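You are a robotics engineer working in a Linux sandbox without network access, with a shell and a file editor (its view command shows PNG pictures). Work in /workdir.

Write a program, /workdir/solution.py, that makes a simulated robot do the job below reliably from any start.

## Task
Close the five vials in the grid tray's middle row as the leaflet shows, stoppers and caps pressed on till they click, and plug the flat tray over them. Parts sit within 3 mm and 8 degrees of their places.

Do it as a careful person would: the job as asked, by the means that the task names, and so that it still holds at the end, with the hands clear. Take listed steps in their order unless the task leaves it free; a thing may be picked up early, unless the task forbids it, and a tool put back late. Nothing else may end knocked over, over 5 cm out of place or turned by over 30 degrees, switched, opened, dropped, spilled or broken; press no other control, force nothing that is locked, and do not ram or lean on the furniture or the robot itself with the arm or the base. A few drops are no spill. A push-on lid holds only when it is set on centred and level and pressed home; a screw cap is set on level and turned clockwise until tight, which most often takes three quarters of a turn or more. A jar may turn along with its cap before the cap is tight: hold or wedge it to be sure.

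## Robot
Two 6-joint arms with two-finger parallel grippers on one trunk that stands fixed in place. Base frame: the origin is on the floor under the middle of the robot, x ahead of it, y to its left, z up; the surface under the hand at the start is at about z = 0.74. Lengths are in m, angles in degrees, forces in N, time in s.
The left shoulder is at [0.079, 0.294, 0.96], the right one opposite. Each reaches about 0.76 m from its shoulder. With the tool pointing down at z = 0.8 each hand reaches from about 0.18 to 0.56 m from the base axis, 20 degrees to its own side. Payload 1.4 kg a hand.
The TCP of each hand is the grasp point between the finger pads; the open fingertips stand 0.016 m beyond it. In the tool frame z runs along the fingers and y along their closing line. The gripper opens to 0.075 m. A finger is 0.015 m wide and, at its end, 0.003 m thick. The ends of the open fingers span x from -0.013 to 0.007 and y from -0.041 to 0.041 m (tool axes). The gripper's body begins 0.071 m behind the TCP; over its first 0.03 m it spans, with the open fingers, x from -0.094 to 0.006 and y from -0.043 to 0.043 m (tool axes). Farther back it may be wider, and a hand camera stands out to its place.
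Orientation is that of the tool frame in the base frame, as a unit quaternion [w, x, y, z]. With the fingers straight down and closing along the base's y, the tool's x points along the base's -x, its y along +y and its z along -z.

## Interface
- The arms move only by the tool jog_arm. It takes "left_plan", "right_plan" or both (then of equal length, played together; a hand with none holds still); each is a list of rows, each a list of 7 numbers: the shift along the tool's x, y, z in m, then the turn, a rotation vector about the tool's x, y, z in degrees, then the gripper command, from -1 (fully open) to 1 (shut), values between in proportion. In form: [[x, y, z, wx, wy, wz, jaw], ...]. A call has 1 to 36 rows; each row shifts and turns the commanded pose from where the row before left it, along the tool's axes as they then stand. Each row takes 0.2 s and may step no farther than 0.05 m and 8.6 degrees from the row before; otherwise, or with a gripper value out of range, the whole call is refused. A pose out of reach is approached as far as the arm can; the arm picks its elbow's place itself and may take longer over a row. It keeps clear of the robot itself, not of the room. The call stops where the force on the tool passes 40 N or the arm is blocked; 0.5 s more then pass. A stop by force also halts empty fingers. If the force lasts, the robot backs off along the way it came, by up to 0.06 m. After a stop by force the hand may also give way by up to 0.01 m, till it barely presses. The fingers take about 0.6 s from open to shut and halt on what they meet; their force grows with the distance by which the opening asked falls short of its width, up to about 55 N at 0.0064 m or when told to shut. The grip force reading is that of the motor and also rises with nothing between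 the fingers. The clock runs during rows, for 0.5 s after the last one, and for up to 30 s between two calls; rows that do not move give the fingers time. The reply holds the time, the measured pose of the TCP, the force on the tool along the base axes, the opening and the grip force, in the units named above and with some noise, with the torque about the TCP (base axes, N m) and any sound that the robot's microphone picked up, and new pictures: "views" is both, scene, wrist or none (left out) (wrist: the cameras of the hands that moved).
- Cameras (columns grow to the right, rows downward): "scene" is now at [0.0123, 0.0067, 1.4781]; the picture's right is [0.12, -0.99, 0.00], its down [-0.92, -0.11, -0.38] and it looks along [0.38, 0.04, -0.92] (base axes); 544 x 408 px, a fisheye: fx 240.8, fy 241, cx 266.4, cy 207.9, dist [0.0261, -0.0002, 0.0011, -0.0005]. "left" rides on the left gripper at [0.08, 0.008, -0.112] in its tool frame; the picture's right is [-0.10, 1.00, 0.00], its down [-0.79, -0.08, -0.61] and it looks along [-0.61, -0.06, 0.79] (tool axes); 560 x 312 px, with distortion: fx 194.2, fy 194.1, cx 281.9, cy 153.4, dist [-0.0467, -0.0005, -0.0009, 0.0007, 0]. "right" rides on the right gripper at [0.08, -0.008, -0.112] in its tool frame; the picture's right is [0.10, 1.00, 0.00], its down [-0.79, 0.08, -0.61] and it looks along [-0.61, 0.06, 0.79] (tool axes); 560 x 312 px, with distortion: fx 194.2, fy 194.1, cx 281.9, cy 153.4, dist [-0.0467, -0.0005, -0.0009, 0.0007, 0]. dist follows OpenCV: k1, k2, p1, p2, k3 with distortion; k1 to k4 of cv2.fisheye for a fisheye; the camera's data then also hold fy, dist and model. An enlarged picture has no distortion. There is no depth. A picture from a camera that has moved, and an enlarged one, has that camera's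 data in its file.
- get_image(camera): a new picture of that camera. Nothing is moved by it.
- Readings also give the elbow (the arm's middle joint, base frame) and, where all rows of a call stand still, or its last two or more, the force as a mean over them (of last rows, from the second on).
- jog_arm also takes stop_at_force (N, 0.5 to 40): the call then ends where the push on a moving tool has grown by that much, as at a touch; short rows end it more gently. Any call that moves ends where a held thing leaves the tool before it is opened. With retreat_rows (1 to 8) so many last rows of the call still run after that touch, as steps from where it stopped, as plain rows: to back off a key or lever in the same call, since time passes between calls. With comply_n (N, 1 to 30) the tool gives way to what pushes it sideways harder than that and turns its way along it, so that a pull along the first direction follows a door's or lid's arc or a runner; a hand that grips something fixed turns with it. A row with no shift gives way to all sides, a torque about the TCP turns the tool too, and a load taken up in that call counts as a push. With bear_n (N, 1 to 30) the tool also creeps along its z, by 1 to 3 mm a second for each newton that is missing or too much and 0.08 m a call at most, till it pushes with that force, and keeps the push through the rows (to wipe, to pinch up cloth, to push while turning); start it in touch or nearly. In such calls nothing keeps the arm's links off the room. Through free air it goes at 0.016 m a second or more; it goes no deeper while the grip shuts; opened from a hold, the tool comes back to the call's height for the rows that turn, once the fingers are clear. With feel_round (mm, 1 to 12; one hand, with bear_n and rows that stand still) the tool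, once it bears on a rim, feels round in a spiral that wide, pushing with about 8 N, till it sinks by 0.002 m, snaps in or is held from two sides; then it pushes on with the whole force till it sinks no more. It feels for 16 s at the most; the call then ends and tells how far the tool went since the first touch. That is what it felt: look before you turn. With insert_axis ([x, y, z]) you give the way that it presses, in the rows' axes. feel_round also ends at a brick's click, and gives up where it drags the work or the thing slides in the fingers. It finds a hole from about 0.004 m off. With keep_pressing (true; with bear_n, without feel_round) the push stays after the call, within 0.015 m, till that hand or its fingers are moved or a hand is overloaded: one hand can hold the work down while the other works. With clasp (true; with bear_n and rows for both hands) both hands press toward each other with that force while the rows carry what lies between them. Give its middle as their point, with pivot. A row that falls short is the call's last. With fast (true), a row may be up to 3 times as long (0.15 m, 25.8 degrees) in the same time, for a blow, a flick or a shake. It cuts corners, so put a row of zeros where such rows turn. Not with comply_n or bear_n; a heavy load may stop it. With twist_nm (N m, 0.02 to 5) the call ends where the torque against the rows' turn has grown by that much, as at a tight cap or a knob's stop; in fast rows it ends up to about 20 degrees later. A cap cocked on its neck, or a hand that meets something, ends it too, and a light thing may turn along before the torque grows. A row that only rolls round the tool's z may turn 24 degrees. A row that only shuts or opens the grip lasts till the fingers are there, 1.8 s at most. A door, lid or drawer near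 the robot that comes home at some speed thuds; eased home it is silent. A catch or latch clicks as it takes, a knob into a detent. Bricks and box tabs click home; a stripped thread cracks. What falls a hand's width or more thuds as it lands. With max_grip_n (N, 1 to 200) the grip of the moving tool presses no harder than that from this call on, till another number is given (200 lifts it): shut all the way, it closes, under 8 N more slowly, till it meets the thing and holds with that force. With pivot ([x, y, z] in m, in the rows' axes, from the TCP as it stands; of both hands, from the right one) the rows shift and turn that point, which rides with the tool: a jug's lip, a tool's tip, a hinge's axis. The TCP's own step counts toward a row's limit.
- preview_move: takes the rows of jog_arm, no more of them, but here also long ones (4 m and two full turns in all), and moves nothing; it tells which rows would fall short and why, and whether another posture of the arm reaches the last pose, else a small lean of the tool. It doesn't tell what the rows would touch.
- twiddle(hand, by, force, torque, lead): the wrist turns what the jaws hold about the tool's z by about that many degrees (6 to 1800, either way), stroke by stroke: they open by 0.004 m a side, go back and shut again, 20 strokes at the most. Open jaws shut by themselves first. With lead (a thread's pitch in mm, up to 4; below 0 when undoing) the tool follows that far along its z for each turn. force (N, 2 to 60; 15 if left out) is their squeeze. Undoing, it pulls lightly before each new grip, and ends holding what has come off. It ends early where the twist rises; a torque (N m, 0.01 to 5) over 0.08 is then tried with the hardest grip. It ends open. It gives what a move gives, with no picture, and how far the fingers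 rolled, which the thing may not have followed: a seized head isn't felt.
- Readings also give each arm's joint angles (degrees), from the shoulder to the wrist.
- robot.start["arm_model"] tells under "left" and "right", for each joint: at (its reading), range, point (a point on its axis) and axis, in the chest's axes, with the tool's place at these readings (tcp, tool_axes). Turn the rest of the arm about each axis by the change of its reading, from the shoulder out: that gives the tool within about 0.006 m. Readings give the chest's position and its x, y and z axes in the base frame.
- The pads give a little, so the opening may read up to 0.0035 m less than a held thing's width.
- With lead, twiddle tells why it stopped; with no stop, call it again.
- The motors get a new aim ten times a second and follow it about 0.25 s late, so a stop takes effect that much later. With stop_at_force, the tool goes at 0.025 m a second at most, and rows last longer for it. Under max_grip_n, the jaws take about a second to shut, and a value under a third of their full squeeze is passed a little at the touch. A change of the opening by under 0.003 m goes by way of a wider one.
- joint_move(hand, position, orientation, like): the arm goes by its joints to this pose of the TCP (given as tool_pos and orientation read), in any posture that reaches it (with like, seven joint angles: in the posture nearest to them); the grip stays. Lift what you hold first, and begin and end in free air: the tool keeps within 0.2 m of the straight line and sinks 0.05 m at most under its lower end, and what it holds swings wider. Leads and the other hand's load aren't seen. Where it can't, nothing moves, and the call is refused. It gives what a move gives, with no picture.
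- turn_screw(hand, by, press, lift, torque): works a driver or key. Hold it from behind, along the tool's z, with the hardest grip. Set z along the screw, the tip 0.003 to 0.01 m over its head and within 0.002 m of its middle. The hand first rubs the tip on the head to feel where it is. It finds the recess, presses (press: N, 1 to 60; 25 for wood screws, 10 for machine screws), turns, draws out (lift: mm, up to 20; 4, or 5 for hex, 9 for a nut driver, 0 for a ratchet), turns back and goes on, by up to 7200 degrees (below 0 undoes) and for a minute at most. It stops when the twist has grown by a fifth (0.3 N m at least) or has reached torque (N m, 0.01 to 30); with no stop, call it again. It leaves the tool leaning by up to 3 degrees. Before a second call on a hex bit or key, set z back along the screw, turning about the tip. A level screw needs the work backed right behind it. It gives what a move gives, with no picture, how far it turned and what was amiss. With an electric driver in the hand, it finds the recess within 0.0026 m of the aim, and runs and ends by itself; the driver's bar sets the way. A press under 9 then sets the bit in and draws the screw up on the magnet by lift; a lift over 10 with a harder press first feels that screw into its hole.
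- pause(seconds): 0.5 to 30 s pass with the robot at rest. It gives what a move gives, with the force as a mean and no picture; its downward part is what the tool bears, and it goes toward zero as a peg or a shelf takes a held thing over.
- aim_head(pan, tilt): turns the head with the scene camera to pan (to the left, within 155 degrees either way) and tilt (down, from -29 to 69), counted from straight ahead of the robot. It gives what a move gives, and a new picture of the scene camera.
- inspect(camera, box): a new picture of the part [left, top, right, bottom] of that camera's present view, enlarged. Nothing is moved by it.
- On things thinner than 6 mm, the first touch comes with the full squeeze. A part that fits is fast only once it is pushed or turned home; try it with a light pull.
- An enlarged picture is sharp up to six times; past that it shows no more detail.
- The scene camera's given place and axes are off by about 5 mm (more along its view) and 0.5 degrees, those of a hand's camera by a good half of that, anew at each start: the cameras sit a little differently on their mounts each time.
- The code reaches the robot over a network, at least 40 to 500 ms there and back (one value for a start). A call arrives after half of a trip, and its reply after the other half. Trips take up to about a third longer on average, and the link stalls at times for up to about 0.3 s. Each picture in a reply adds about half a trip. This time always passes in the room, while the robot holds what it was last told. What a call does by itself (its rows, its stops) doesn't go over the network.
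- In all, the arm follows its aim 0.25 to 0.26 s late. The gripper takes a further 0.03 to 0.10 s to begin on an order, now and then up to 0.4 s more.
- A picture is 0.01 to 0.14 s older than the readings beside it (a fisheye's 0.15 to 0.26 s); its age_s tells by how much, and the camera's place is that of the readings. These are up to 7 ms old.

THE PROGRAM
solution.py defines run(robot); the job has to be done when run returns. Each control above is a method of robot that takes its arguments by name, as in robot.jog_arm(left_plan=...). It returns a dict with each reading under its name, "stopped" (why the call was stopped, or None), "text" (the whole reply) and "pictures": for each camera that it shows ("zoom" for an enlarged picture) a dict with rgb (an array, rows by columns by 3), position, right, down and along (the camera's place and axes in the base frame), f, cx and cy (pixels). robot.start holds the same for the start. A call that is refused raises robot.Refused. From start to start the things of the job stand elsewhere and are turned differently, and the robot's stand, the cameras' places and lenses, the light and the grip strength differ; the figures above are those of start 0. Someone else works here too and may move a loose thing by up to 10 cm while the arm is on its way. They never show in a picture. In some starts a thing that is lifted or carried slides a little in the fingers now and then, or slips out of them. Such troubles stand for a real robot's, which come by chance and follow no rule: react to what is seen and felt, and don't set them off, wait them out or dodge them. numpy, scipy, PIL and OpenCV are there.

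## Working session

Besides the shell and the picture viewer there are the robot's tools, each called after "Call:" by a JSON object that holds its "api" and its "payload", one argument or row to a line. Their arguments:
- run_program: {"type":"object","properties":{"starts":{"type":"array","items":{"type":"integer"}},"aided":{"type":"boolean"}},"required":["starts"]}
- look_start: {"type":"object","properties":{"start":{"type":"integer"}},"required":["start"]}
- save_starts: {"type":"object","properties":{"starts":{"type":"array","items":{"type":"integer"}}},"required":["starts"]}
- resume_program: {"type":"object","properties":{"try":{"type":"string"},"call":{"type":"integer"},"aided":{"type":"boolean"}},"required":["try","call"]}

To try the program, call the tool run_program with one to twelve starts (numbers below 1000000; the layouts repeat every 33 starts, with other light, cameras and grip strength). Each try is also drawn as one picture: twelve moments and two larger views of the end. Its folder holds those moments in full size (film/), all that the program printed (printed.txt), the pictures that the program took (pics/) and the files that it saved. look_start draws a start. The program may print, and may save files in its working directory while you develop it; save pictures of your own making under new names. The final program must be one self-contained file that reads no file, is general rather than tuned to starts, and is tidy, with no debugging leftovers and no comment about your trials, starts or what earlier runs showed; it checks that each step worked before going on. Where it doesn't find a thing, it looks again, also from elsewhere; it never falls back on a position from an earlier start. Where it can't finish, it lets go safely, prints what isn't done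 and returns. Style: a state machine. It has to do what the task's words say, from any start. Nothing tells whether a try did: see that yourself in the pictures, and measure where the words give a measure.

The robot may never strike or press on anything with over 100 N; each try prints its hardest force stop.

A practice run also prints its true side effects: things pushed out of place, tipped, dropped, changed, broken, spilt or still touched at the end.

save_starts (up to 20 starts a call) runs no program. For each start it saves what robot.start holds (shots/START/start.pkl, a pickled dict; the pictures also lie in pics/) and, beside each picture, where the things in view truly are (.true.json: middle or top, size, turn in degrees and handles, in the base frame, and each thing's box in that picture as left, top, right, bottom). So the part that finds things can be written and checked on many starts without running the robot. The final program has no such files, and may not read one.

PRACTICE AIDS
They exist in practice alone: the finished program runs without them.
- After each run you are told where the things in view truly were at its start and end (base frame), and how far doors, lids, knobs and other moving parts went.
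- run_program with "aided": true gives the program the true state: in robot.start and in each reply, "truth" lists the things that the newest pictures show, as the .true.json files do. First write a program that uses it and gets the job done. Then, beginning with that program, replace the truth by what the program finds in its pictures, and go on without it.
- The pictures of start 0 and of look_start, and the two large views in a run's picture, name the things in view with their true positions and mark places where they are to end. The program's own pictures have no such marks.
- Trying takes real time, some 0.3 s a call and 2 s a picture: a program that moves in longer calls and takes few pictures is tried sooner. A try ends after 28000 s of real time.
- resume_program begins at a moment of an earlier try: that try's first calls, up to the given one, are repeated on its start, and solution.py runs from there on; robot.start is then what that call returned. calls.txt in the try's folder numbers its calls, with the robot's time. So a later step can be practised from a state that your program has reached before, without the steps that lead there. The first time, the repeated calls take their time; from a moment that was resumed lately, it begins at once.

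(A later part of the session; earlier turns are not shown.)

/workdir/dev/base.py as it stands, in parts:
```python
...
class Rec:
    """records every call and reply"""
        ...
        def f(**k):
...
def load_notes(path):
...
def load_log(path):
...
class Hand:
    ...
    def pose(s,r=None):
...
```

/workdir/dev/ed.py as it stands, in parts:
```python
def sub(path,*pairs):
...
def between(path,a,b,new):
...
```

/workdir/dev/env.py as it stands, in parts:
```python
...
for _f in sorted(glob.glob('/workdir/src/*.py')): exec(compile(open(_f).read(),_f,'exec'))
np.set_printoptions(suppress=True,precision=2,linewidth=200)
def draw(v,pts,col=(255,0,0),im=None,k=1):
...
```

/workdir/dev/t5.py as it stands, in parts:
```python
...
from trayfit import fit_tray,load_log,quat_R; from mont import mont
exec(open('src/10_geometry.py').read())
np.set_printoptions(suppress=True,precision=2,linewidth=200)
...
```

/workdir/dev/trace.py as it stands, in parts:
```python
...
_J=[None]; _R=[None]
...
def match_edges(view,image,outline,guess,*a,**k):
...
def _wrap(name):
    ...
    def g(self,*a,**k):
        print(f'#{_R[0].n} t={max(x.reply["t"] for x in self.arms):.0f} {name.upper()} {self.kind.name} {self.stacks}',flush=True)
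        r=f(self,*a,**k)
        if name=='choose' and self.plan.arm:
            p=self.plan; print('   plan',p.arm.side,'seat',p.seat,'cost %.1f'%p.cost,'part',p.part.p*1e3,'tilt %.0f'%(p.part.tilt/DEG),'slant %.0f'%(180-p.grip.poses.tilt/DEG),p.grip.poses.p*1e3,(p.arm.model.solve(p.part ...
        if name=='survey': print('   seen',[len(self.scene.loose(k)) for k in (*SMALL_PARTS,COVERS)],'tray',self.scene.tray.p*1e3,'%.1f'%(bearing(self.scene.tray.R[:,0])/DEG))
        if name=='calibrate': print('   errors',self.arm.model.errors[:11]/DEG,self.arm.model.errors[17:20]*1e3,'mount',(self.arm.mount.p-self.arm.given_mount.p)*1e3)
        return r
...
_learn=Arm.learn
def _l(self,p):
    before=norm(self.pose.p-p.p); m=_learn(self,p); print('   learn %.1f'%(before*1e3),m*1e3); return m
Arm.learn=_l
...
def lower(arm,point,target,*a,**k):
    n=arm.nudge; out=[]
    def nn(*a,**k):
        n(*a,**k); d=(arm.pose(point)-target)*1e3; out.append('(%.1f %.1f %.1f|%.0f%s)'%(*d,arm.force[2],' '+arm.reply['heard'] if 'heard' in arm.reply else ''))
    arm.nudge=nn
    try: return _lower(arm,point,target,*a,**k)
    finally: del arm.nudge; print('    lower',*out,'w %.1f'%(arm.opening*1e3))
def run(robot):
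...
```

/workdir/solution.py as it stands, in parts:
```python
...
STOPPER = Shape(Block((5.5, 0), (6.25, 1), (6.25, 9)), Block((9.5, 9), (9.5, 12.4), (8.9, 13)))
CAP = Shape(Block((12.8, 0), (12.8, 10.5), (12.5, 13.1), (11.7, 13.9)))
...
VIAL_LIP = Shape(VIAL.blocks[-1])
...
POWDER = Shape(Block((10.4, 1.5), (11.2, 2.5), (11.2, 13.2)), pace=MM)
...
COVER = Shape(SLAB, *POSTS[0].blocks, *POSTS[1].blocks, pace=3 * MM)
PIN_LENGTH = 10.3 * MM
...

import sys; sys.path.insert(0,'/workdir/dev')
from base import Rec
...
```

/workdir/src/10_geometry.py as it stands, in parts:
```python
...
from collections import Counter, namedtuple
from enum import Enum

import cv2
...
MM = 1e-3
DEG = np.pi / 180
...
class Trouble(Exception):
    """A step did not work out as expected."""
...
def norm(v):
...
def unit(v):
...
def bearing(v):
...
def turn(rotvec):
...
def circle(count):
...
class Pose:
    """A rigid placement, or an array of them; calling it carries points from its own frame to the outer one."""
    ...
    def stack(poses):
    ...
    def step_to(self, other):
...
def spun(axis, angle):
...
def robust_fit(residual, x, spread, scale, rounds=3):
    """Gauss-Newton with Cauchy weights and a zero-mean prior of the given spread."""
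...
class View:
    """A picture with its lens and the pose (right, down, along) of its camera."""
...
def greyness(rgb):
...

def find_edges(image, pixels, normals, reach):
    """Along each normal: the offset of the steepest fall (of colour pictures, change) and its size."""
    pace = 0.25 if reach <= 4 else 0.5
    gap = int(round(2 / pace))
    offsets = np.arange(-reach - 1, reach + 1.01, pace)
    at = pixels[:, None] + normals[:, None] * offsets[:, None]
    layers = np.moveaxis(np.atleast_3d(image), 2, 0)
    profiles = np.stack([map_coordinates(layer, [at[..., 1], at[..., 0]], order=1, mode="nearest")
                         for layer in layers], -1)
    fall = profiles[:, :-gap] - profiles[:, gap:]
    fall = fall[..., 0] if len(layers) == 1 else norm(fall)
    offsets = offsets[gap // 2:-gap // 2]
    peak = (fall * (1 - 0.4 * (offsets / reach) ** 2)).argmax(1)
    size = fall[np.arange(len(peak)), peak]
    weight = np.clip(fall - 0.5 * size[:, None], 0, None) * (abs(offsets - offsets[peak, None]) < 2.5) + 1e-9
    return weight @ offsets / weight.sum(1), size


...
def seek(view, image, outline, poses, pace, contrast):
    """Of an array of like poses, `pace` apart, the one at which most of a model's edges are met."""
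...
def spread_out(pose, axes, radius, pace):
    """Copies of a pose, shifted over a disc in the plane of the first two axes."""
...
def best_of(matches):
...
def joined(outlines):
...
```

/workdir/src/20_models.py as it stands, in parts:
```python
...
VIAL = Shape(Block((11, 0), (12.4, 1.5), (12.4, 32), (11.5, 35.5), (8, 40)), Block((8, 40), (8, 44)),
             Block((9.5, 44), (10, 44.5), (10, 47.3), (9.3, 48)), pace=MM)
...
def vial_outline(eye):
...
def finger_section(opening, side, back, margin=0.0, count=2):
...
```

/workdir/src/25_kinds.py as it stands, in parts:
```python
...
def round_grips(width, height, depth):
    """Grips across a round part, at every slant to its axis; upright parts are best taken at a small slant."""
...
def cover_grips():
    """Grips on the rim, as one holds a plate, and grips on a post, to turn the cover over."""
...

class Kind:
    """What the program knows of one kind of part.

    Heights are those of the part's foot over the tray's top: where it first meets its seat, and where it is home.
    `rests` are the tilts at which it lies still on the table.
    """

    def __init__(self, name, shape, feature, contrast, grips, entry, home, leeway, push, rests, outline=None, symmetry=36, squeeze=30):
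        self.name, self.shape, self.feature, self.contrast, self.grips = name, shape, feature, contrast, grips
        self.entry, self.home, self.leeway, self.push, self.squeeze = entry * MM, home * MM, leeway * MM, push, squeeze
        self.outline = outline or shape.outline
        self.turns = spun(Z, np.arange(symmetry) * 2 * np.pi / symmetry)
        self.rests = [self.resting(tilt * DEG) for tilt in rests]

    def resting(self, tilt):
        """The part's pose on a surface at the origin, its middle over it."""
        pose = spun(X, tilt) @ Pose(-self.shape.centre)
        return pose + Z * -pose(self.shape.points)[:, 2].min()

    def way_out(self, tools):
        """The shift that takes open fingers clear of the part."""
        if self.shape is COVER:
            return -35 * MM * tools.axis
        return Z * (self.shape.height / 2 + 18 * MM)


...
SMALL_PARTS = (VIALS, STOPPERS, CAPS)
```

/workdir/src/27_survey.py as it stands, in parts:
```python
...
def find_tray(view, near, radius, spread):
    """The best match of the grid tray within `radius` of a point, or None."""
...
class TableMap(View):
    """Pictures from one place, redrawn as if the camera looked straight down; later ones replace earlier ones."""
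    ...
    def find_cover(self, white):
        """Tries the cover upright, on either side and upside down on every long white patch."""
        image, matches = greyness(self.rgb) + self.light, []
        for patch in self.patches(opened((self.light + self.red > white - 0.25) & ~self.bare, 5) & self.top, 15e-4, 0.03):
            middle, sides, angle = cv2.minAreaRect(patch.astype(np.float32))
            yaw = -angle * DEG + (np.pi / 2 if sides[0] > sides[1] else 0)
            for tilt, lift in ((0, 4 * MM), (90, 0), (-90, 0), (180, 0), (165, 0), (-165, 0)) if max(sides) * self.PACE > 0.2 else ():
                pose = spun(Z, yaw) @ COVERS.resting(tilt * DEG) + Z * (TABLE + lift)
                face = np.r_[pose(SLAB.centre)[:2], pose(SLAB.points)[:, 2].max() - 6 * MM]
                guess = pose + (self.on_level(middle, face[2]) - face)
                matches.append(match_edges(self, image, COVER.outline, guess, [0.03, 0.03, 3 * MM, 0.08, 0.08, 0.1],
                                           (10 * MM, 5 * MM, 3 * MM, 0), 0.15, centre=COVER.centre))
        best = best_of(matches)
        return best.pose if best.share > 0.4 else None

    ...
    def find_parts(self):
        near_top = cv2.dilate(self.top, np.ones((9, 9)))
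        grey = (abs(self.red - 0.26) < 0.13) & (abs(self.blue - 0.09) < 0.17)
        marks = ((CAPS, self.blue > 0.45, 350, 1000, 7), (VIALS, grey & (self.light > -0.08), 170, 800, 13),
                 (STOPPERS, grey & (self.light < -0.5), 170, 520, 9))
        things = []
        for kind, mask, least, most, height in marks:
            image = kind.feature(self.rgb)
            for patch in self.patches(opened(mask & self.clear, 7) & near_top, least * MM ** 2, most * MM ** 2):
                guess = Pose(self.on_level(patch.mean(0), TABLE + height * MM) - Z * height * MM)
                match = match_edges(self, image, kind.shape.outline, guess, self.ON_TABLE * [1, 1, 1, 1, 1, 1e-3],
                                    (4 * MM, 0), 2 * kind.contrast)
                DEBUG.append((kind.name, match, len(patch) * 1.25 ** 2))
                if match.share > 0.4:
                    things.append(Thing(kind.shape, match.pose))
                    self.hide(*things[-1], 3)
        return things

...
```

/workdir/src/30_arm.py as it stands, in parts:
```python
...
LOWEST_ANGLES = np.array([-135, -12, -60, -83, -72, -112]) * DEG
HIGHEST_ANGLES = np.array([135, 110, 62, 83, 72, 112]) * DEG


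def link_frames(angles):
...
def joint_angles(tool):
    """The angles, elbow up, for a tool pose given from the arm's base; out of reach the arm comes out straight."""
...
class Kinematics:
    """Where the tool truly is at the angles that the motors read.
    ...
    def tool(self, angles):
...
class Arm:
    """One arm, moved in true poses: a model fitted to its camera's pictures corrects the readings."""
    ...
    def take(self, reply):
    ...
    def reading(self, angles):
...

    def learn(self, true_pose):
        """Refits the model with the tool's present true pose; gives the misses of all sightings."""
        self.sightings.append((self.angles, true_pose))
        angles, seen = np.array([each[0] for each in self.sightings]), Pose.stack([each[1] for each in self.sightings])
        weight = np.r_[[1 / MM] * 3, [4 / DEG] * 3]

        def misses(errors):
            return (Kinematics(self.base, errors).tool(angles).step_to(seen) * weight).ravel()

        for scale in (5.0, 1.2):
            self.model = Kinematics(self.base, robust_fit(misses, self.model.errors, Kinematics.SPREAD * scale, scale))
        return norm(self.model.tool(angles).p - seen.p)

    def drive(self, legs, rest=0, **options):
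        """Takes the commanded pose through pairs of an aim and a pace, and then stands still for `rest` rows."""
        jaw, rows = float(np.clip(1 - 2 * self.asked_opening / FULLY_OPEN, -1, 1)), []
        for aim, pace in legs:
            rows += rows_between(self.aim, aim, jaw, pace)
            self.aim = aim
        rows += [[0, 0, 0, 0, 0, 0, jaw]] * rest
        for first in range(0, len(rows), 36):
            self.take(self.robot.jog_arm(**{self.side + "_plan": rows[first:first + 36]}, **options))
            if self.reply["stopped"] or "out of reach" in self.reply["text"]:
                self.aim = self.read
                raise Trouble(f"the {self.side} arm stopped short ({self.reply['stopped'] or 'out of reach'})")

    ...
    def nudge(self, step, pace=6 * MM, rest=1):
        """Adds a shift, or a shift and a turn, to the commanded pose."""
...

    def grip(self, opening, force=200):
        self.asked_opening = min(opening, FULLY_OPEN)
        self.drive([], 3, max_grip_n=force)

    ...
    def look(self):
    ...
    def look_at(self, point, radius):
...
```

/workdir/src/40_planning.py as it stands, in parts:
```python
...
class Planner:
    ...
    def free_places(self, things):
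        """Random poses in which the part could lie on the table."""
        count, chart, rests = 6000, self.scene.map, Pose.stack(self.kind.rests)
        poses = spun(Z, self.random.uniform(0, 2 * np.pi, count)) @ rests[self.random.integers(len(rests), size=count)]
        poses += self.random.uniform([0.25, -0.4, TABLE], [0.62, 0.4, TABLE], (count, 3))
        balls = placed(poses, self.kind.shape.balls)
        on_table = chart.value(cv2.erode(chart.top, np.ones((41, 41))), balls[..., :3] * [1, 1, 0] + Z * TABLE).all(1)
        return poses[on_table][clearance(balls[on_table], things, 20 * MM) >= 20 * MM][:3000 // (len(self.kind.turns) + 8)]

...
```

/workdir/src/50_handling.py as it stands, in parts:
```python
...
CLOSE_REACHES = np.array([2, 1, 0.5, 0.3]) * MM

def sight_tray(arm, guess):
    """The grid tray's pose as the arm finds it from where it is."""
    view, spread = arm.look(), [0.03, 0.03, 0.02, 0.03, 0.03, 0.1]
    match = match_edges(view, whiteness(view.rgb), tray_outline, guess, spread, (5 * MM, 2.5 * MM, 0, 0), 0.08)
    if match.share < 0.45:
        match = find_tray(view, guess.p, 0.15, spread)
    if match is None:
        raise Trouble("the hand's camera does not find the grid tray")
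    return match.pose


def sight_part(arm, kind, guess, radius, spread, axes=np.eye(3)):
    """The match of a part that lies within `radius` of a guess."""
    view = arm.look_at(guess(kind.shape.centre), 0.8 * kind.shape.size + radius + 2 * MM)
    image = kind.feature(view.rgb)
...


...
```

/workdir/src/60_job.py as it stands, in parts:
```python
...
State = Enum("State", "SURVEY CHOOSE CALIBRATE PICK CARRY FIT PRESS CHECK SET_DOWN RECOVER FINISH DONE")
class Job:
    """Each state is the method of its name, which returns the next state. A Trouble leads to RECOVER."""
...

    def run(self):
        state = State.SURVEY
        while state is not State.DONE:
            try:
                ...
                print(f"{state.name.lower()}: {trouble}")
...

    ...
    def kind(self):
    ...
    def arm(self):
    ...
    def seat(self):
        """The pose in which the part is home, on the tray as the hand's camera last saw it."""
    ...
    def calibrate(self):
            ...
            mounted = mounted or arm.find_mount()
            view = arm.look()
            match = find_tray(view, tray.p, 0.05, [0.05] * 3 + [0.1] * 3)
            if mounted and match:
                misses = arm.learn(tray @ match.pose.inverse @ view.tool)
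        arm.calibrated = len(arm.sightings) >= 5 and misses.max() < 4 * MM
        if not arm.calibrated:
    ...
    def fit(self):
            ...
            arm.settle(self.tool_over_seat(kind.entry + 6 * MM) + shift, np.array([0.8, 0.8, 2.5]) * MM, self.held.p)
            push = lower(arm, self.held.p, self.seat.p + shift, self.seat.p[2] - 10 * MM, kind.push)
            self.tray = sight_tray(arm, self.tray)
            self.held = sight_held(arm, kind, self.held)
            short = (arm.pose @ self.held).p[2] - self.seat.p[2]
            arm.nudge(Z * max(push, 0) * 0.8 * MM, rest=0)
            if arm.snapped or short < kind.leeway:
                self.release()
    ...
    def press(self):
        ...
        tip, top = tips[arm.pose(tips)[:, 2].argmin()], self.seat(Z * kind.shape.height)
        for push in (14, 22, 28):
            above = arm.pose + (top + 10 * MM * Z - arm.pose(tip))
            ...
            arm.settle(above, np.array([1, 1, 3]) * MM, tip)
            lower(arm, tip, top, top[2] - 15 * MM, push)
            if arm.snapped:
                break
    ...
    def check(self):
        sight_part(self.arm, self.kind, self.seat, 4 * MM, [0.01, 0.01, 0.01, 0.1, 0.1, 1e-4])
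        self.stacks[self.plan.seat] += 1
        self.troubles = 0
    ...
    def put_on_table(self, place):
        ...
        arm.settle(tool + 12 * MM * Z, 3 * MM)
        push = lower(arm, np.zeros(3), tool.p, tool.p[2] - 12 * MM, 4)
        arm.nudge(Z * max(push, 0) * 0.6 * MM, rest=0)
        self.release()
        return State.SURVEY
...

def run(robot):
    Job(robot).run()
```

```bash
cd /workdir && cat > dev/t12.py <<'E'
from env import *
class R: pass
run,h,n0,n1=sys.argv[1],sys.argv[2],int(sys.argv[3]),int(sys.argv[4])
L=load_log('runs/'+run); R.start=L[0][2]
a=Arm(R,h); aim=a.read
for i,(n,k,r) in enumerate(L):
    if n!='jog_arm' or h+'_plan' not in k: continue
    for row in k[h+'_plan']: aim=aim@Pose(row[:3],turn(np.array(row[3:6])*DEG))
    a.take(r); q=a.angles
    if n0<=i<=n1:
        J=np.array([a.reading(q).step_to(a.reading(q+1e-6*e))/1e-6 for e in np.eye(6)])
        print(i,len(k[h+'_plan']),'q',q[1:5]/DEG,'lag',(joint_angles(aim+-a.base)-q)/DEG,a.read.step_to(aim)[:3]*1e3,'tau',(-J@np.r_[r[h+'_ft_force'],r[h+'_wrist_torque']])[:5],r[h+'_ft_force'])
E
python3 dev/t12.py 016_start2 left 945 972
```

```text
945 30 q [ 62.18 -41.23  27.99 -31.82] lag [ 0.19  0.47 -0.25  0.93 -0.59  1.  ] [-2.2   1.84 -4.84] tau [ 0.95 -1.23 -2.81 -2.44  0.51] [-12.0, 4.2, 0.1]
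947 5 q [ 63.26 -40.87  27.69 -32.27] lag [ 0.21  0.98 -1.06  0.91 -0.76  1.1 ] [-0.19  0.84 -4.71] tau [ 1.   -0.5  -1.57 -1.46  0.42] [-7.5, 1.9, 0.7]
950 2 q [ 64.   -41.76  27.86 -32.29] lag [ 0.16  0.88 -1.13  1.22 -0.6   1.22] [-0.65  0.99 -3.98] tau [ 1.5  -0.83 -2.64 -2.45  0.7 ] [-12.8, 3.6, 1.2]
951 1 q [ 64.07 -41.78  27.83 -32.31] lag [ 0.13  0.9  -0.82  0.88 -0.58  1.2 ] [-0.9   0.79 -5.48] tau [ 0.32  0.89 -0.42 -0.84  0.29] [-5.6, 2.1, 2.6]
952 1 q [ 64.21 -41.5   27.71 -32.39] lag [ 0.07  0.82 -0.77  0.6  -0.5   1.15] [-0.25  0.06 -4.48] tau [ 0.01  1.88  0.79 -0.02  0.14] [-1.9, 0.7, 3.6]
953 1 q [ 64.37 -41.32  27.75 -32.4 ] lag [ 0.07  0.95 -1.06  0.36 -0.47  1.1 ] [ 1.37 -0.55 -3.48] tau [0.14 1.57 0.78 0.09 0.15] [-0.9, 0.1, 2.9]
954 1 q [ 64.85 -41.97  27.44 -32.63] lag [ 0.08  1.06 -1.09  0.75 -0.23  1.11] [ 0.42  0.7  -5.49] tau [ 1.18  0.61 -1.72 -2.16  0.73] [-12.1, 3.8, 3.8]
955 1 q [ 64.9  -41.86  27.01 -32.75] lag [ 0.1   1.07 -0.86  0.81 -0.14  1.11] [-0.41  1.53 -7.29] tau [ 0.06  1.7   0.32 -0.46  0.23] [-3.9, 1.7, 3.8]
956 1 q [ 65.05 -41.7   25.88 -33.04] lag [ 0.15  0.79 -0.32  1.39  0.12  0.77] [-3.4   3.8  -9.39] tau [-0.71  3.34  2.94  1.6  -0.18] [5.6, -1.8, 4.4]
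957 1 q [ 64.53 -40.07  24.03 -33.76] lag [ 0.1   0.6  -0.08  2.14  0.79  0.66] [ -5.5    5.87 -11.08] tau [-1.11  3.95  3.82  2.21 -0.34] [8.6, -2.5, 4.8]
958 1 q [ 63.91 -38.48  22.42 -33.77] lag [0.12 0.43 0.32 2.59 0.73 0.47] [ -8.34   6.86 -12.87] tau [-0.85  3.77  3.85  2.31 -0.27] [9.0, -3.1, 4.3]
959 1 q [ 62.96 -36.15  20.44 -33.92] lag [0.11 0.53 0.11 3.32 0.84 0.38] [ -9.97   7.61 -14.35] tau [-0.66  4.29  4.22  2.39 -0.2 ] [8.9, -3.4, 5.2]
960 1 q [ 62.14 -34.17  18.73 -33.94] lag [ 0.16  0.72 -0.15  3.97  0.84  0.47] [-11.01   8.61 -16.04] tau [-0.85  4.88  4.46  2.39 -0.19] [8.1, -2.7, 6.3]
961 1 q [ 61.85 -33.43  18.08 -34.11] lag [0.15 0.55 0.46 3.75 0.98 0.34] [-12.46   9.36 -17.93] tau [-0.62  4.44  4.14  2.22 -0.15] [7.7, -2.9, 5.7]
962 1 q [ 61.2  -31.75  16.57 -34.33] lag [0.15 0.81 0.02 4.44 1.18 0.26] [-13.    10.14 -19.53] tau [-0.54  4.39  4.15  2.23 -0.1 ] [7.7, -3.0, 5.6]
963 1 q [ 60.97 -30.96  15.63 -34.45] lag [0.23 0.8  0.16 4.7  1.27 0.26] [-13.88  11.58 -21.02] tau [-0.53  4.69  4.1   2.06 -0.01] [6.5, -2.4, 6.4]
964 1 q [ 60.6  -29.91  14.61 -34.67] lag [0.18 0.94 0.03 5.08 1.43 0.26] [-14.78  11.8  -22.72] tau [-0.56  4.28  3.88  1.98 -0.05] [6.6, -2.4, 5.7]
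965 1 q [ 60.36 -29.07  13.61 -34.98] lag [0.16 1.01 0.   5.45 1.72 0.27] [-15.56  12.7  -24.41] tau [-0.32  5.66  4.69  2.27  0.12] [6.1, -2.6, 8.0]
966 1 q [ 60.21 -28.43  12.75 -35.1 ] lag [0.17 1.   0.14 5.72 1.8  0.38] [-16.76  13.42 -25.91] tau [-0.36  6.49  5.37  2.58  0.13] [6.9, -2.9, 9.2]
967 1 q [ 60.32 -27.61  13.48 -35.  ] lag [0.22 0.71 0.17 4.36 1.67 0.28] [-12.23  11.9  -19.6 ] tau [-0.33  4.82  4.4   2.18  0.01] [7.5, -3.2, 6.5]
970 1 q [ 60.18 -27.68  13.84 -34.96] lag [0.19 0.62 0.12 4.34 1.63 0.26] [-11.93  11.4  -18.28] tau [-0.47  4.76  4.36  2.21  0.03] [7.4, -2.8, 6.3]
971 3 q [ 60.09 -27.27  15.88 -34.18] lag [ 0.18  0.71 -0.3   2.3   0.86  0.26] [ -5.33   6.6  -11.18] tau [ 0.64  1.03 -0.81 -0.99  0.59] [-7.4, 2.6, 3.5]
972 6 q [ 59.05 -29.35  21.68 -33.76] lag [ 0.17 -0.41  0.08  0.38  0.43  0.14] [0.88 2.87 2.57] tau [-0.22 -1.48 -0.83 -0.19 -0.19] [0.4, 0.3, -2.7]
```

```bash
cd /workdir && grep -h "sight_resting" runs/016_start*/printed.txt | awk '$(NF-1)<0.7' ; grep -B1 "^pick:" runs/016_start*/printed.txt; N=$(grep "sight_resting" runs/016_start2/printed.txt | awk '$(NF-1)<0.68{printf "%s,",substr($1,2)}'); python3 dev/show.py 016_start2 n=${N}973
```

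```text
    #241 see sight_resting sight_part [-1.5  3.9  2. ] [ 0.4 -0.4 -0. ] tilt 0.3 0.33 118
    #255 see sight_resting sight_part [ 0.5  0.3 -0.4] [ 0.4 -0.4 -0. ] tilt 0.9 0.57 201
    #303 see sight_resting sight_part [-1.3  0.9 -0.1] [-0.1 -0.3  0. ] tilt 0.3 0.67 250
    #307 see sight_resting sight_part [-1.1 -0.3  4.2] [ 0.  -0.1 -0. ] tilt 0.4 0.43 124
    #323 see sight_resting sight_part [ 0.9 -1.4 -0.2] [-0.1  0.1 -0. ] tilt 0.1 0.59 207
    #205 see sight_resting sight_part [ 1.9 -0.2  0.1] [ 0.3  0.  -0. ] tilt 0.7 0.69 248
runs/016_start2/printed.txt-    #241 see sight_resting sight_part [-1.5  3.9  2. ] [ 0.4 -0.4 -0. ] tilt 0.3 0.33 118
runs/016_start2/printed.txt:pick: the vial is not where it was seen
--
runs/016_start2/printed.txt-    #307 see sight_resting sight_part [-1.1 -0.3  4.2] [ 0.  -0.1 -0. ] tilt 0.4 0.43 124
runs/016_start2/printed.txt:pick: the vial is not where it was seen
```

View /workdir/pics/a.png

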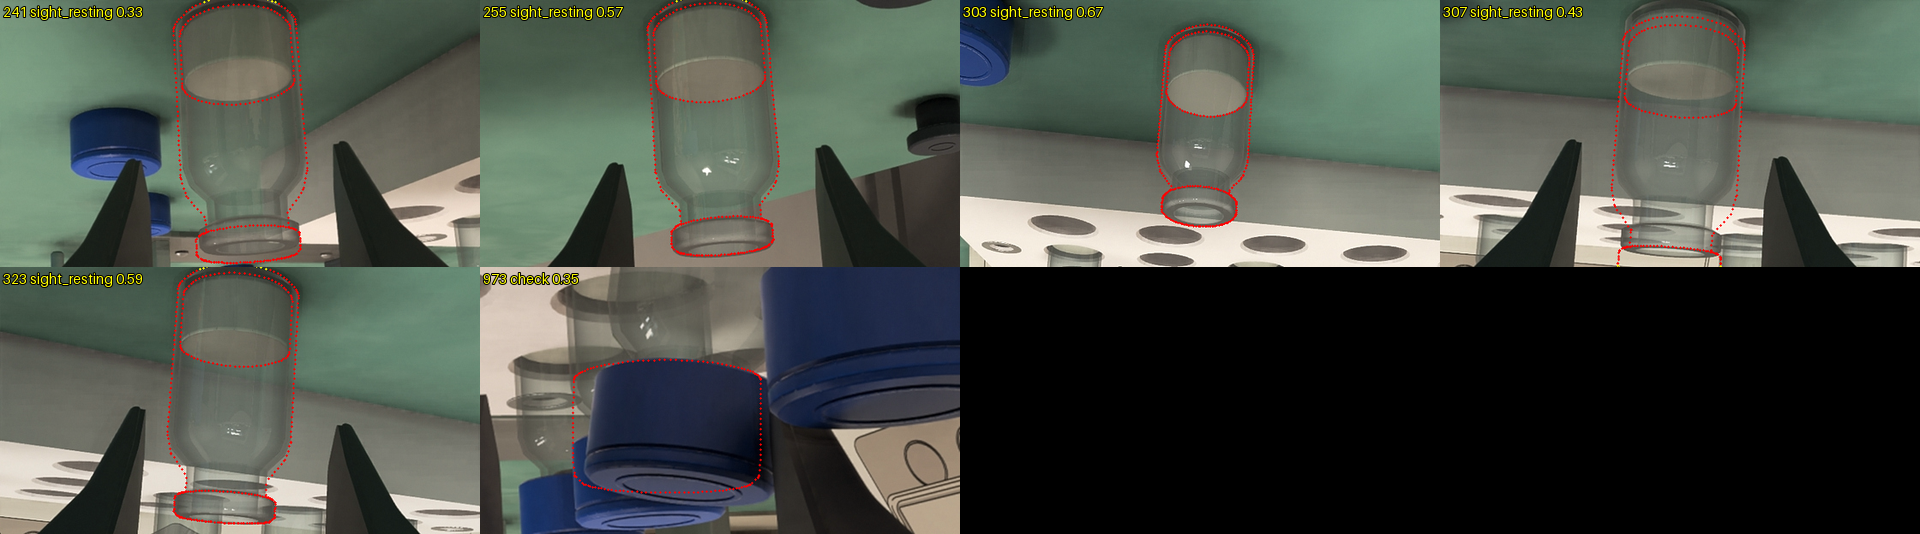

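```bash
cd /workdir && cat >> dev/env.py <<'E'
from base import load_notes
def matches(run,**o):
    L=load_log('runs/'+run)
    for w,d in load_notes('runs/'+run):
        if w!='match' or any(d[k] not in o[k].split(',') for k in o): continue
        v=View(list(L[d['n']][2]['pictures'].values())[0],Pose(*d['cam'])); v.tool=Pose(*d['tool'])
        v.clear=np.unpackbits(d['clear'])[:v.clear.size].reshape(v.clear.shape)
        yield v,Pose(*d['guess']),Pose(*d['pose']),d
E
cat > dev/t13.py <<'E'
from env import *
import collections
D=[m for r in ('016_start2','016_start4') for m in matches(r,kind='vial',fn='sight_part')]
def top_outline(eye):
    p,n=vial_outline(eye); k=p[:,2]>18*MM; return p[k],n[k]
for k,con in ((0,.04),(.6,.04),(1,.04),(1.5,.04),(2.2,.05),(3,.06)):
    out=collections.defaultdict(list)
    for v,g,p,d in D:
        cat=d['who'][-4:]+('T' if g.p[2]<.746 else 'I' if g.p[2]<.76 else 'H'); ol=top_outline if cat[-1]=='I' else vial_outline
        im=greyness(v.rgb)-k*np.log(v.rgb[...,1]+10)
        st=seek(v,im,ol,spread_out(g,v.pose.R,6*MM,.7*MM),.7*MM,con)
        m=match_edges(v,im,ol,g,[.02,.02,.012,.01,.01,1e-4],CLOSE_REACHES,con,np.eye(3),st,VIAL.centre); out[cat].append(m.share)
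    print(k,{c:(len(x),round(min(x),2),round(float(np.mean(x)),2)) for c,x in out.items()})
E
python3 dev/t13.py
```

```text
0 {'tingT': (24, 0.37, 0.74), 'heldT': (10, 0.42, 0.69), 'heldH': (10, 0.13, 0.21), 'heldI': (10, 0.19, 0.3), 'heckI': (10, 0.13, 0.21)}
0.6 {'tingT': (24, 0.63, 0.77), 'heldT': (10, 0.5, 0.76), 'heldH': (10, 0.19, 0.37), 'heldI': (10, 0.32, 0.58), 'heckI': (10, 0.24, 0.43)}
1 {'tingT': (24, 0.43, 0.73), 'heldT': (10, 0.52, 0.76), 'heldH': (10, 0.34, 0.47), 'heldI': (10, 0.35, 0.66), 'heckI': (10, 0.37, 0.5)}
1.5 {'tingT': (24, 0.39, 0.67), 'heldT': (10, 0.56, 0.74), 'heldH': (10, 0.37, 0.5), 'heldI': (10, 0.38, 0.73), 'heckI': (10, 0.37, 0.52)}
2.2 {'tingT': (24, 0.39, 0.62), 'heldT': (10, 0.56, 0.68), 'heldH': (10, 0.39, 0.51), 'heldI': (10, 0.41, 0.74), 'heckI': (10, 0.36, 0.52)}
3 {'tingT': (24, 0.22, 0.59), 'heldT': (10, 0.54, 0.67), 'heldH': (10, 0.4, 0.52), 'heldI': (10, 0.38, 0.73), 'heckI': (10, 0.38, 0.52)}
```

```bash
cd /workdir && cat > dev/t14.py <<'E'
from env import *
for run in sys.argv[1:]:
    N=[d for w,d in load_notes('runs/'+run) if w=='match']
    for a,b,c in zip(N,N[1:],N[2:]):
        if a['who']==b['who']=='sight_resting' and c['who']=='sight_held':
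            k={k.name:k for k in SMALL_PARTS}[c['kind']]; T=Pose(*c['tool']); P=Pose(*c['pose']); F=spun(Z,bearing(T.axis)).R
            tips=T(finger_section(0,0,0)); low=tips[tips[:,2].argmin()]
            print(c['n'],c['kind'][:4],'pitch %.0f'%(180-T.tilt/DEG),'z',np.array([x['pose'][0][2]*1e3-740 for x in (a,b,c)]),'moves',(b['pose'][0]-a['pose'][0])@F*1e3,(c['pose'][0]-b['pose'][0])@F*1e3,'corner',(low-P.p)@F*1e3,'tilt %.1f'%(P.tilt/DEG),'w %.1f'%(c['opening']*1e3))
E
sed -i 's/precision=2/precision=int(os.environ.get("P",1))/' dev/env.py; python3 dev/t14.py 016_start2 016_start4
```

```text
49 vial pitch 35 z [-0.2 -0.4 -0.6] moves [-0.1  0.1 -0.2] [ 0.6  1.7 -0.2] corner [-3.5  0.  20.8] tilt 1.1 w 22.5
142 vial pitch 31 z [ 0.1 -0.4  0.1] moves [-0.5 -0.3 -0.5] [1.1 0.5 0.5] corner [-3.5 -0.2 20.7] tilt 0.9 w 22.8
191 vial pitch 36 z [ 0.2 -0.   0.3] moves [-1.4  0.8 -0.2] [0.1 0.1 0.3] corner [-1.6 -0.1 21.9] tilt 0.6 w 23.6
259 vial pitch 43 z [ 0.  -0.4 -4.4] moves [ 0.5 -0.2 -0.4] [ 0.6 -0.5 -4. ] corner [-1.3 -0.1 26.1] tilt 4.1 w 22.9
327 vial pitch 45 z [-0.3 -0.5 -0.8] moves [ 0.3 -1.7 -0.2] [ 0.6  0.1 -0.3] corner [-1.5 -0.  21.5] tilt 1.0 w 23.6
378 stop pitch 35 z [-1.7 -1.  -0.7] moves [-0.  -0.3  0.7] [-0.   0.5  0.3] corner [-2.1  0.   5.6] tilt 0.1 w 17.7
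447 stop pitch 40 z [-0.2  0.2  0.4] moves [ 0.8 -1.6  0.3] [0.1 0.  0.2] corner [-0.8  0.2  5.2] tilt 0.4 w 17.6
504 stop pitch 35 z [-0.8 -0.3  0.5] moves [0.6 0.6 0.5] [0.5 0.2 0.8] corner [-1.9  0.1  5.7] tilt 0.8 w 17.6
610 stop pitch 42 z [-1.  -0.8  0.4] moves [-0.5  0.3  0.2] [0.3 0.1 1.2] corner [-0.5 -0.1  5.7] tilt 0.3 w 17.7
671 stop pitch 42 z [-0.2  0.1  0.5] moves [-0.2 -0.4  0.3] [0.2 0.1 0.3] corner [-1.2 -0.2  4.6] tilt 0.8 w 17.8
727 cap pitch 35 z [-0.6 -0.4  0.6] moves [-0.2  0.2  0.2] [ 0.7 -0.3  1. ] corner [-2.  -0.2  1.9] tilt 0.4 w 24.5
778 cap pitch 43 z [-0.5 -0.3  0.9] moves [-0.1 -0.2  0.2] [0.3 0.  1.2] corner [-1.8 -0.   1.5] tilt 0.3 w 24.7
839 cap pitch 39 z [-1.5 -1.4 -0.7] moves [0.4 0.9 0.1] [0.1 0.1 0.7] corner [-3.9 -0.   0.9] tilt 0.1 w 24.8
892 cap pitch 43 z [-0.4 -0.5 -0.6] moves [-0.1  0.2 -0.1] [ 0.  -2.1 -0. ] corner [-0.4 -0.1  2.4] tilt 0.1 w 24.3
943 cap pitch 46 z [-0.4 -0.4  2.9] moves [ 0.2 -1.8 -0.1] [1.  0.4 3.3] corner [ 0.3 -0.1  0.6] tilt 0.5 w 24.8
44 vial pitch 20 z [-1.7 -1.5 -1.4] moves [ 0.3 -0.3  0.2] [-0.8  1.8  0.1] corner [-4.  -0.1 21.5] tilt 0.3 w 23.5
91 vial pitch 26 z [-1.2 -1.2 -1.3] moves [ 0.6  1.2 -0. ] [-0.1 -0.2 -0.1] corner [-0.3 -0.5 23.7] tilt 1.1 w 23.5
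139 vial pitch 15 z [-1.3 -0.9 -0.6] moves [-0.7 -0.4  0.4] [0.1 1.1 0.3] corner [-7.1  0.2 19.9] tilt 0.6 w 22.8
209 vial pitch 40 z [3.6 3.8 3.1] moves [ 0.8 -1.8  0.1] [-2.  -1.3 -0.6] corner [-0.1 -0.2 21. ] tilt 3.9 w 22.5
260 vial pitch 20 z [-1.6 -1.4 -1.2] moves [-0.3  0.1  0.2] [-0.2  0.9  0.3] corner [-5.  0. 22.] tilt 0.2 w 23.6
307 stop pitch 20 z [-2.6 -2.4 -1.9] moves [0.1 2.  0.2] [ 0.2 -0.2  0.5] corner [-3.4 -0.1  6.2] tilt 0.4 w 17.5
364 stop pitch 20 z [-1.7 -1.5 -1.3] moves [0.9 0.6 0.2] [ 0.  -1.   0.2] corner [-3.1  0.2  5.9] tilt 0.6 w 17.6
465 stop pitch 25 z [-2.8 -2.3 -1.8] moves [-0.8  0.2  0.5] [0.4 1.2 0.5] corner [-3.6 -0.2  6. ] tilt 0.6 w 17.5
520 stop pitch 30 z [-2.7 -2.6 -2.3] moves [ 0.3 -0.5  0.1] [0.1 0.3 0.3] corner [-2.6 -0.   6.5] tilt 0.6 w 17.6
625 stop pitch 30 z [-1.5 -1.4 -0.8] moves [0.4 0.3 0.1] [0.2 0.8 0.6] corner [-2.4 -0.1  5.2] tilt 0.9 w 17.7
696 cap pitch 20 z [0.3 0.4 0.9] moves [-0.4 -0.   0.1] [0.5 0.6 0.5] corner [-3.4  0.1  1.5] tilt 0.1 w 24.3
747 cap pitch 20 z [1.4 1.7 1.8] moves [ 0.1 -0.2  0.3] [-0.4 -1.6  0.1] corner [-3.8 -0.1  2.5] tilt 1.9 w 24.2
806 cap pitch 25 z [1.2 1.  1.7] moves [-0.4  0.4 -0.3] [0.4 1.5 0.7] corner [-2.4  0.1  3.4] tilt 0.9 w 24.3
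860 cap pitch 31 z [1.9 2.1 2.9] moves [ 0.4 -0.4  0.2] [ 0.2 -0.8  0.8] corner [-3.9  0.   0.8] tilt 1.0 w 24.7
912 cap pitch 30 z [2.  2.2 4.1] moves [ 0.2 -0.   0.2] [1.1 0.2 1.9] corner [-4.1  0.1  0.4] tilt 0.6 w 24.9
```

```bash
cd /workdir && python3 - <<'E'
import sys; sys.path.insert(0,'/workdir/dev')
from ed import *
sub('src/10_geometry.py','''def find_edges(''','''def glass_on_green(rgb):
    return greyness(rgb) - 0.7 * np.log(rgb[..., 1] + 10)


def glass_on_white(rgb):
    return 0.8 * greyness(rgb) - 1.7 * np.log(rgb[..., 1] + 10)


def find_edges(''')
between('src/25_kinds.py','class Kind:',None,'''@dataclass(eq=False)
class Kind:
    """What the program knows of one kind of part. Heights are those of its foot over the tray's top."""
    name: str
    shape: Shape
    grips: Grips
    features: tuple           # picture values that fall across its outline
    contrast: float           # by at least this much
    entry: float              # the height at which it first meets its seat
    home: float               # the height at which it is home
    leeway: float             # how far short of home it may be let go
    push: float               # the force that it is set in with
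    rests: tuple              # the tilts, in degrees, at which it may be put on the table
    details: tuple = ()       # shapes whose outlines show within its own
    symmetry: int = 36
    squeeze: float = 30

    @property
    def turns(self):
        return spun(Z, np.arange(self.symmetry) * 2 * np.pi / self.symmetry)

    def outline(self, eye, above=-np.inf):
        points, normals = joined([shape.outline(eye) for shape in (self.shape, *self.details)])
        return points[points[:, 2] > above], normals[points[:, 2] > above]

    def resting(self, tilt):
        """The part's pose on a surface at the origin, its middle over it."""
        pose = spun(X, tilt * DEG) @ Pose(-self.shape.centre)
        return pose + Z * -pose(self.shape.points)[:, 2].min()

    def way_out(self, tools):
        """The shift that takes open fingers clear of the part."""
        if self.shape is COVER:
            return -35 * MM * tools.axis
        return Z * (self.shape.height / 2 + 18 * MM)


VIALS = Kind("vial", VIAL, round_grips(24.8, 28.5, 7), (glass_on_green, glass_on_white), 0.04,
             entry=0, home=-16 * MM, leeway=4 * MM, push=3, rests=(0,), details=(VIAL_LIP, POWDER))
STOPPERS = Kind("stopper", STOPPER, round_grips(19, 11, 5), (darkness,), 0.05,
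                entry=32 * MM, home=23 * MM, leeway=5 * MM, push=7, rests=(0, 90))
CAPS = Kind("cap", CAP, round_grips(25.7, 9, 5.5), (blueness,), 0.06,
            entry=36 * MM, home=25.7 * MM, leeway=-np.inf, push=15, rests=(0, 90))
COVERS = Kind("cover", COVER, cover_grips(), (greyness,), 0.12,
              entry=0, home=-PIN_LENGTH, leeway=3 * MM, push=8, rests=(90, 180), symmetry=2, squeeze=200)
SMALL_PARTS = (VIALS, STOPPERS, CAPS)
''')
sub('src/10_geometry.py','from enum import Enum\n','from dataclasses import dataclass\nfrom enum import Enum\nfrom functools import partial\n')
sub('src/27_survey.py','COVERS.resting(tilt * DEG)','COVERS.resting(tilt)','kind.feature(self.rgb)','kind.features[0](self.rgb)')
sub('src/40_planning.py','Pose.stack(self.kind.rests)','Pose.stack([self.kind.resting(tilt) for tilt in self.kind.rests])')
between('src/30_arm.py','    def learn(self','    def drive(self','''    def learn(self, landmark, seen):
        """Refits the model, given where a landmark is and where it now seems to be; gives the sightings' misses."""
        self.sightings.append((self.angles, self.pose.inverse @ seen))
        angles, from_tool = zip(*self.sightings)
        angles, from_tool = np.array(angles), Pose.stack(from_tool)
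        weight = np.r_[[1 / MM] * 3, [4 / DEG] * 3]

        def misses(errors):
            return ((Kinematics(self.base, errors).tool(angles) @ from_tool).step_to(landmark) * weight).ravel()

        for scale in (5.0, 1.2):
            self.model = Kinematics(self.base, robust_fit(misses, self.model.errors, Kinematics.SPREAD * scale, scale))
        return norm(misses(self.model.errors).reshape(-1, 6)[:, :3]) * MM

''')
sub('src/30_arm.py','''    def grip(self,''','''    def give(self, point, force):
        """The step of the commanded pose by which the soft joints press a point of the tool with that force."""
        moved = self.reading(self.angles + 1e-5 * np.eye(6))
        torques = (moved(point) - self.read(point)) @ force / 1e-5
        return torques / STIFFNESS @ self.read.step_to(moved) / 1e-5

    def wiggle(self, radius):
        ring = np.r_[0.6 * circle(5), circle(7), [0 * X]] * radius
        self.drive([(self.aim + shift, 10 * MM) for shift in ring])

    def relax(self):
        self.drive([(self.read, 8 * MM)])

    def grip(self,''','''HIGHEST_ANGLES = np.array([135, 110, 62, 83, 72, 112]) * DEG
''','''HIGHEST_ANGLES = np.array([135, 110, 62, 83, 72, 112]) * DEG
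STIFFNESS = np.array([80, 100, 100, 10, 10, 10])
''')
between('src/50_handling.py','def sight_part(',None,'''def sight_part(arm, kind, guess, radius, spread, axes=np.eye(3), above=-np.inf):
    """The match of a part that lies within `radius` of a guess; only what is `above` that height of it counts."""
    view = arm.look_at(guess(kind.shape.centre), 0.9 * kind.shape.size + radius + MM)
    outline, places = partial(kind.outline, above=above), spread_out(guess, view.pose.R, radius, 0.7 * MM)
    return best_of(match_edges(view, image, outline, guess, spread, CLOSE_REACHES, kind.contrast, axes,
                               seek(view, image, outline, places, 0.7 * MM, kind.contrast), kind.shape.centre)
                   for image in (feature(view.rgb) for feature in kind.features))


def sight_resting(arm, kind, guess, radius):
    match = sight_part(arm, kind, guess, radius, [0.02, 0.02, 0.012, 0.01, 0.01, 1e-4])
    if match.share < 0.45:
        raise Trouble(f"the {kind.name} is not where it was seen")
    return match.pose


def sight_held(arm, kind, held):
    """The part's pose in the tool's frame; its distance from the camera is taken to be as it was."""
    guess = arm.pose @ held
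    along = unit(guess(kind.shape.centre) - arm.pose(arm.mount.p))
    across = unit(np.cross(along, arm.pose.R[:, 0]))
    axes = np.c_[np.cross(across, along), across, along]
    match = sight_part(arm, kind, guess, 4 * MM, [0.01, 0.002, 0.0005, 0.005, 0.1, 0.005], axes)
    return arm.pose.inverse @ match.pose if match.share > 0.45 else held


def lower(arm, point, target, touch, inside, push):
    """Lowers a point of the tool toward `target` and presses it down with `push`, or till there is a click.

    What stops it between the levels `touch` and `inside` is taken for a rim: there it presses lightly, and wiggles.
    """
    pressed, before, wiggles, free = 0.0, np.inf, [4 * MM, 2.5 * MM], arm.force[2]
    for _ in range(45):
        at = arm.pose(point)
        blocked, on_rim = at[2] < touch and before - at[2] < MM, at[2] > inside
        before, free = at[2], arm.force[2] if at[2] > touch else free
        if arm.snapped or at[2] < target[2] - 12 * MM or arm.force[2] - free > push + 10:
            return
        if blocked and pressed >= (RIM_PUSH if on_rim else push):
            if not (on_rim and wiggles):
                return
            arm.wiggle(wiggles.pop())
            continue
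        step = arm.give(point, -PUSH_STEP * Z) if blocked else np.r_[-2 * MM * Z, 0, 0, 0]
        pressed += PUSH_STEP * blocked
        arm.nudge(step + np.r_[0.5 * (target - at)[:2], 0, 0, 0, 0], rest=0)
''')
sub('src/50_handling.py','''* MM


def sight_tray''','''* MM
PUSH_STEP = 1.5
RIM_PUSH = 3.0


def sight_tray''')
sub('src/60_job.py','arm.learn(tray @ match.pose.inverse @ view.tool)','arm.learn(tray, match.pose)',
'''            view = arm.look()
            match = find_tray(view,''','''            match = find_tray(arm.look(),''','misses.max() < 4 * MM','np.median(misses) < 2.5 * MM',
'''            push = lower(arm, self.held.p, self.seat.p + shift, self.seat.p[2] - 10 * MM, kind.push)
''','''            entry = self.seat.p[2] + kind.entry - kind.home
            lower(arm, self.held.p, self.seat.p + shift, entry + MM, entry - 4.5 * MM, kind.push)
''','''            arm.nudge(Z * max(push, 0) * 0.8 * MM, rest=0)
''','''            arm.relax()
''','''            lower(arm, tip, top, top[2] - 15 * MM, push)
''','''            lower(arm, tip, top, top[2] + 5 * MM, np.inf, push)
            arm.relax()
''','for push in (14, 22, 28)','for push in (12, 18, 22)',
'''        push = lower(arm, np.zeros(3), tool.p, tool.p[2] - 12 * MM, 4)
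        arm.nudge(Z * max(push, 0) * 0.6 * MM, rest=0)
''','''        lower(arm, np.zeros(3), tool.p, tool.p[2] + 5 * MM, np.inf, RIM_PUSH)
        arm.relax()
''','''        sight_part(self.arm, self.kind, self.seat, 4 * MM, [0.01, 0.01, 0.01, 0.1, 0.1, 1e-4])
''','''        kind = self.kind
        self.tray = sight_tray(self.arm, self.tray)
        sight_part(self.arm, kind, self.seat, 3 * MM, [0.004, 0.004, 0.01, 0.1, 0.1, 1e-4], above=(kind.entry - kind.home) * (kind is not CAPS) - MM)
''')
sub('dev/trace.py','''def _l(self,p):
    before=norm(self.pose.p-p.p); m=_learn(self,p);''','''def _l(self,p,q):
    before=norm(q.p-p.p); m=_learn(self,p,q);''',
'''    n=arm.nudge; out=[]
    def nn(*a,**k):
        n(*a,**k); d=(arm.pose(point)-target)*1e3; out.append('(%.1f %.1f %.1f|%.0f%s)'%(*d,arm.force[2],' '+arm.reply['heard'] if 'heard' in arm.reply else ''))
    arm.nudge=nn
''','''    n=arm.drive; out=[]; R0=arm.pose; F=spun(Z,bearing(target-arm.pose(arm.mount.p))).R
    def nn(legs,*a,**k):
        tag='W' if len(legs)>1 else 'P' if norm(arm.aim.step_to(legs[0][0])[3:])>1e-6 else ''
        n(legs,*a,**k); d=(arm.pose(point)-target)@F*1e3; out.append(tag+'(%.1f %.1f %.1f|%.0f%s)'%(*d,arm.force[2],' '+arm.reply['heard'] if 'heard' in arm.reply else ''))
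    arm.drive=nn
''',"del arm.nudge; print('    lower',*out,","del arm.drive; print('    lower',*out,'turn %.1f'%(norm(R0.step_to(arm.pose)[3:])/DEG),",
'''        r=f(self,*a,**k)
''','''        if name in ('survey','choose','pick','fit','recover','carry','set_down'): _save(self,f'job_{_R[0].n}_{name}.pkl')
        r=f(self,*a,**k)
''')
between('dev/trace.py','def run(robot)',None,'''_SING={n:v for n,v in list(globals().items()) if isinstance(v,(Kind,Shape))}
def _save(job,path):
    import gzip
    class P(pickle.Pickler):
        def persistent_id(s,o):
            if o is _R[0]: return 'robot'
            if isinstance(o,TableMap): return ('map',{k:(v.astype('uint8') if k=='rgb' else v) for k,v in o.__dict__.items() if k in ('size','focal','centre','model','dist','pose','top','tool')})
            if isinstance(o,(Kind,Shape)): return next((n for n,v in _SING.items() if v is o),None)
            if isinstance(o,type) and globals().get(o.__name__) is o: return o.__name__
    with gzip.open(path,'wb',1) as f: P(f).dump(job)
def _load(path):
    import gzip
    class U(pickle.Unpickler):
        def persistent_load(s,i):
            if isinstance(i,tuple): m=TableMap.__new__(TableMap); m.__dict__.update(i[1]); return m
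            return _R[0] if i=='robot' else globals()[i]
    with gzip.open(path,'rb') as f: return U(f).load()
def setup(job): return State.SURVEY
RESUME=None
def run(robot):
    _R[0]=robot=Rec(robot)
    if RESUME:
        import glob; run_,n,name=RESUME; _J[0]=_load(f'/workdir/runs/{run_}/job_{n}_{name}.pkl'); setup(_J[0]); st=State[name.upper()]
    else: _J[0]=Job(robot); st=setup(_J[0])
    _J[0].run(st); print(' '*3000+'\\nEND',_J[0].stacks,_J[0].covered)
''')
sub('src/60_job.py','''    def run(self):
        state = State.SURVEY
''','''    def run(self, state=State.SURVEY):
''')
E
dev/build.sh dev/trace.py; python3 - <<'E'
import os; os.chdir('/tmp')
import sys; sys.path.insert(0,'/workdir')
import solution as S, pickle
class R: start=pickle.load(open('/workdir/shots/0/start.pkl','rb')); Refused=Exception
S._R[0]=R(); j=S.Job(S._R[0]); S._save(j,'/tmp/j.pkl'); print(S._load('/tmp/j.pkl').arms[0].give(S.Z*0.01,-1.5*S.Z)*1e3)
E
python3 dev/t9.py 0 2 5 8 9 | cut -c1-20,90-
```

```text
0 [5, 5, 5, 1] 29 [(35, 0.04], [310, 764]), 'stopper': ([0.33], [262, 326]), 'cap': ([], [621, 692])}
2 [5, 5, 5, 1] 28 [(03], [375, 396]), 'stopper': ([], [270, 287]), 'cap': ([], [695, 798])}
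5 [5, 5, 5, 1] 29 [(09, 0.05], [292, 370]), 'stopper': ([0.21], [282, 315]), 'cap': ([], [596, 645])}
8 [5, 5, 5, 1] 30 [(3], [268, 403]), 'stopper': ([0.31], [279, 328]), 'cap': ([], [625, 679])}
9 [5, 5, 5, 1] 28 [(4], [285, 434]), 'stopper': ([], [245, 300]), 'cap': ([], [592, 646])}
Traceback (most recent call last):
  File "<stdin>", line 5, in <module>
  File "/workdir/solution.py", line 1542, in _save
    class P(pickle.Pickler):
            ^^^^^^
NameError: name 'pickle' is not defined. Did you forget to import 'pickle'?
```

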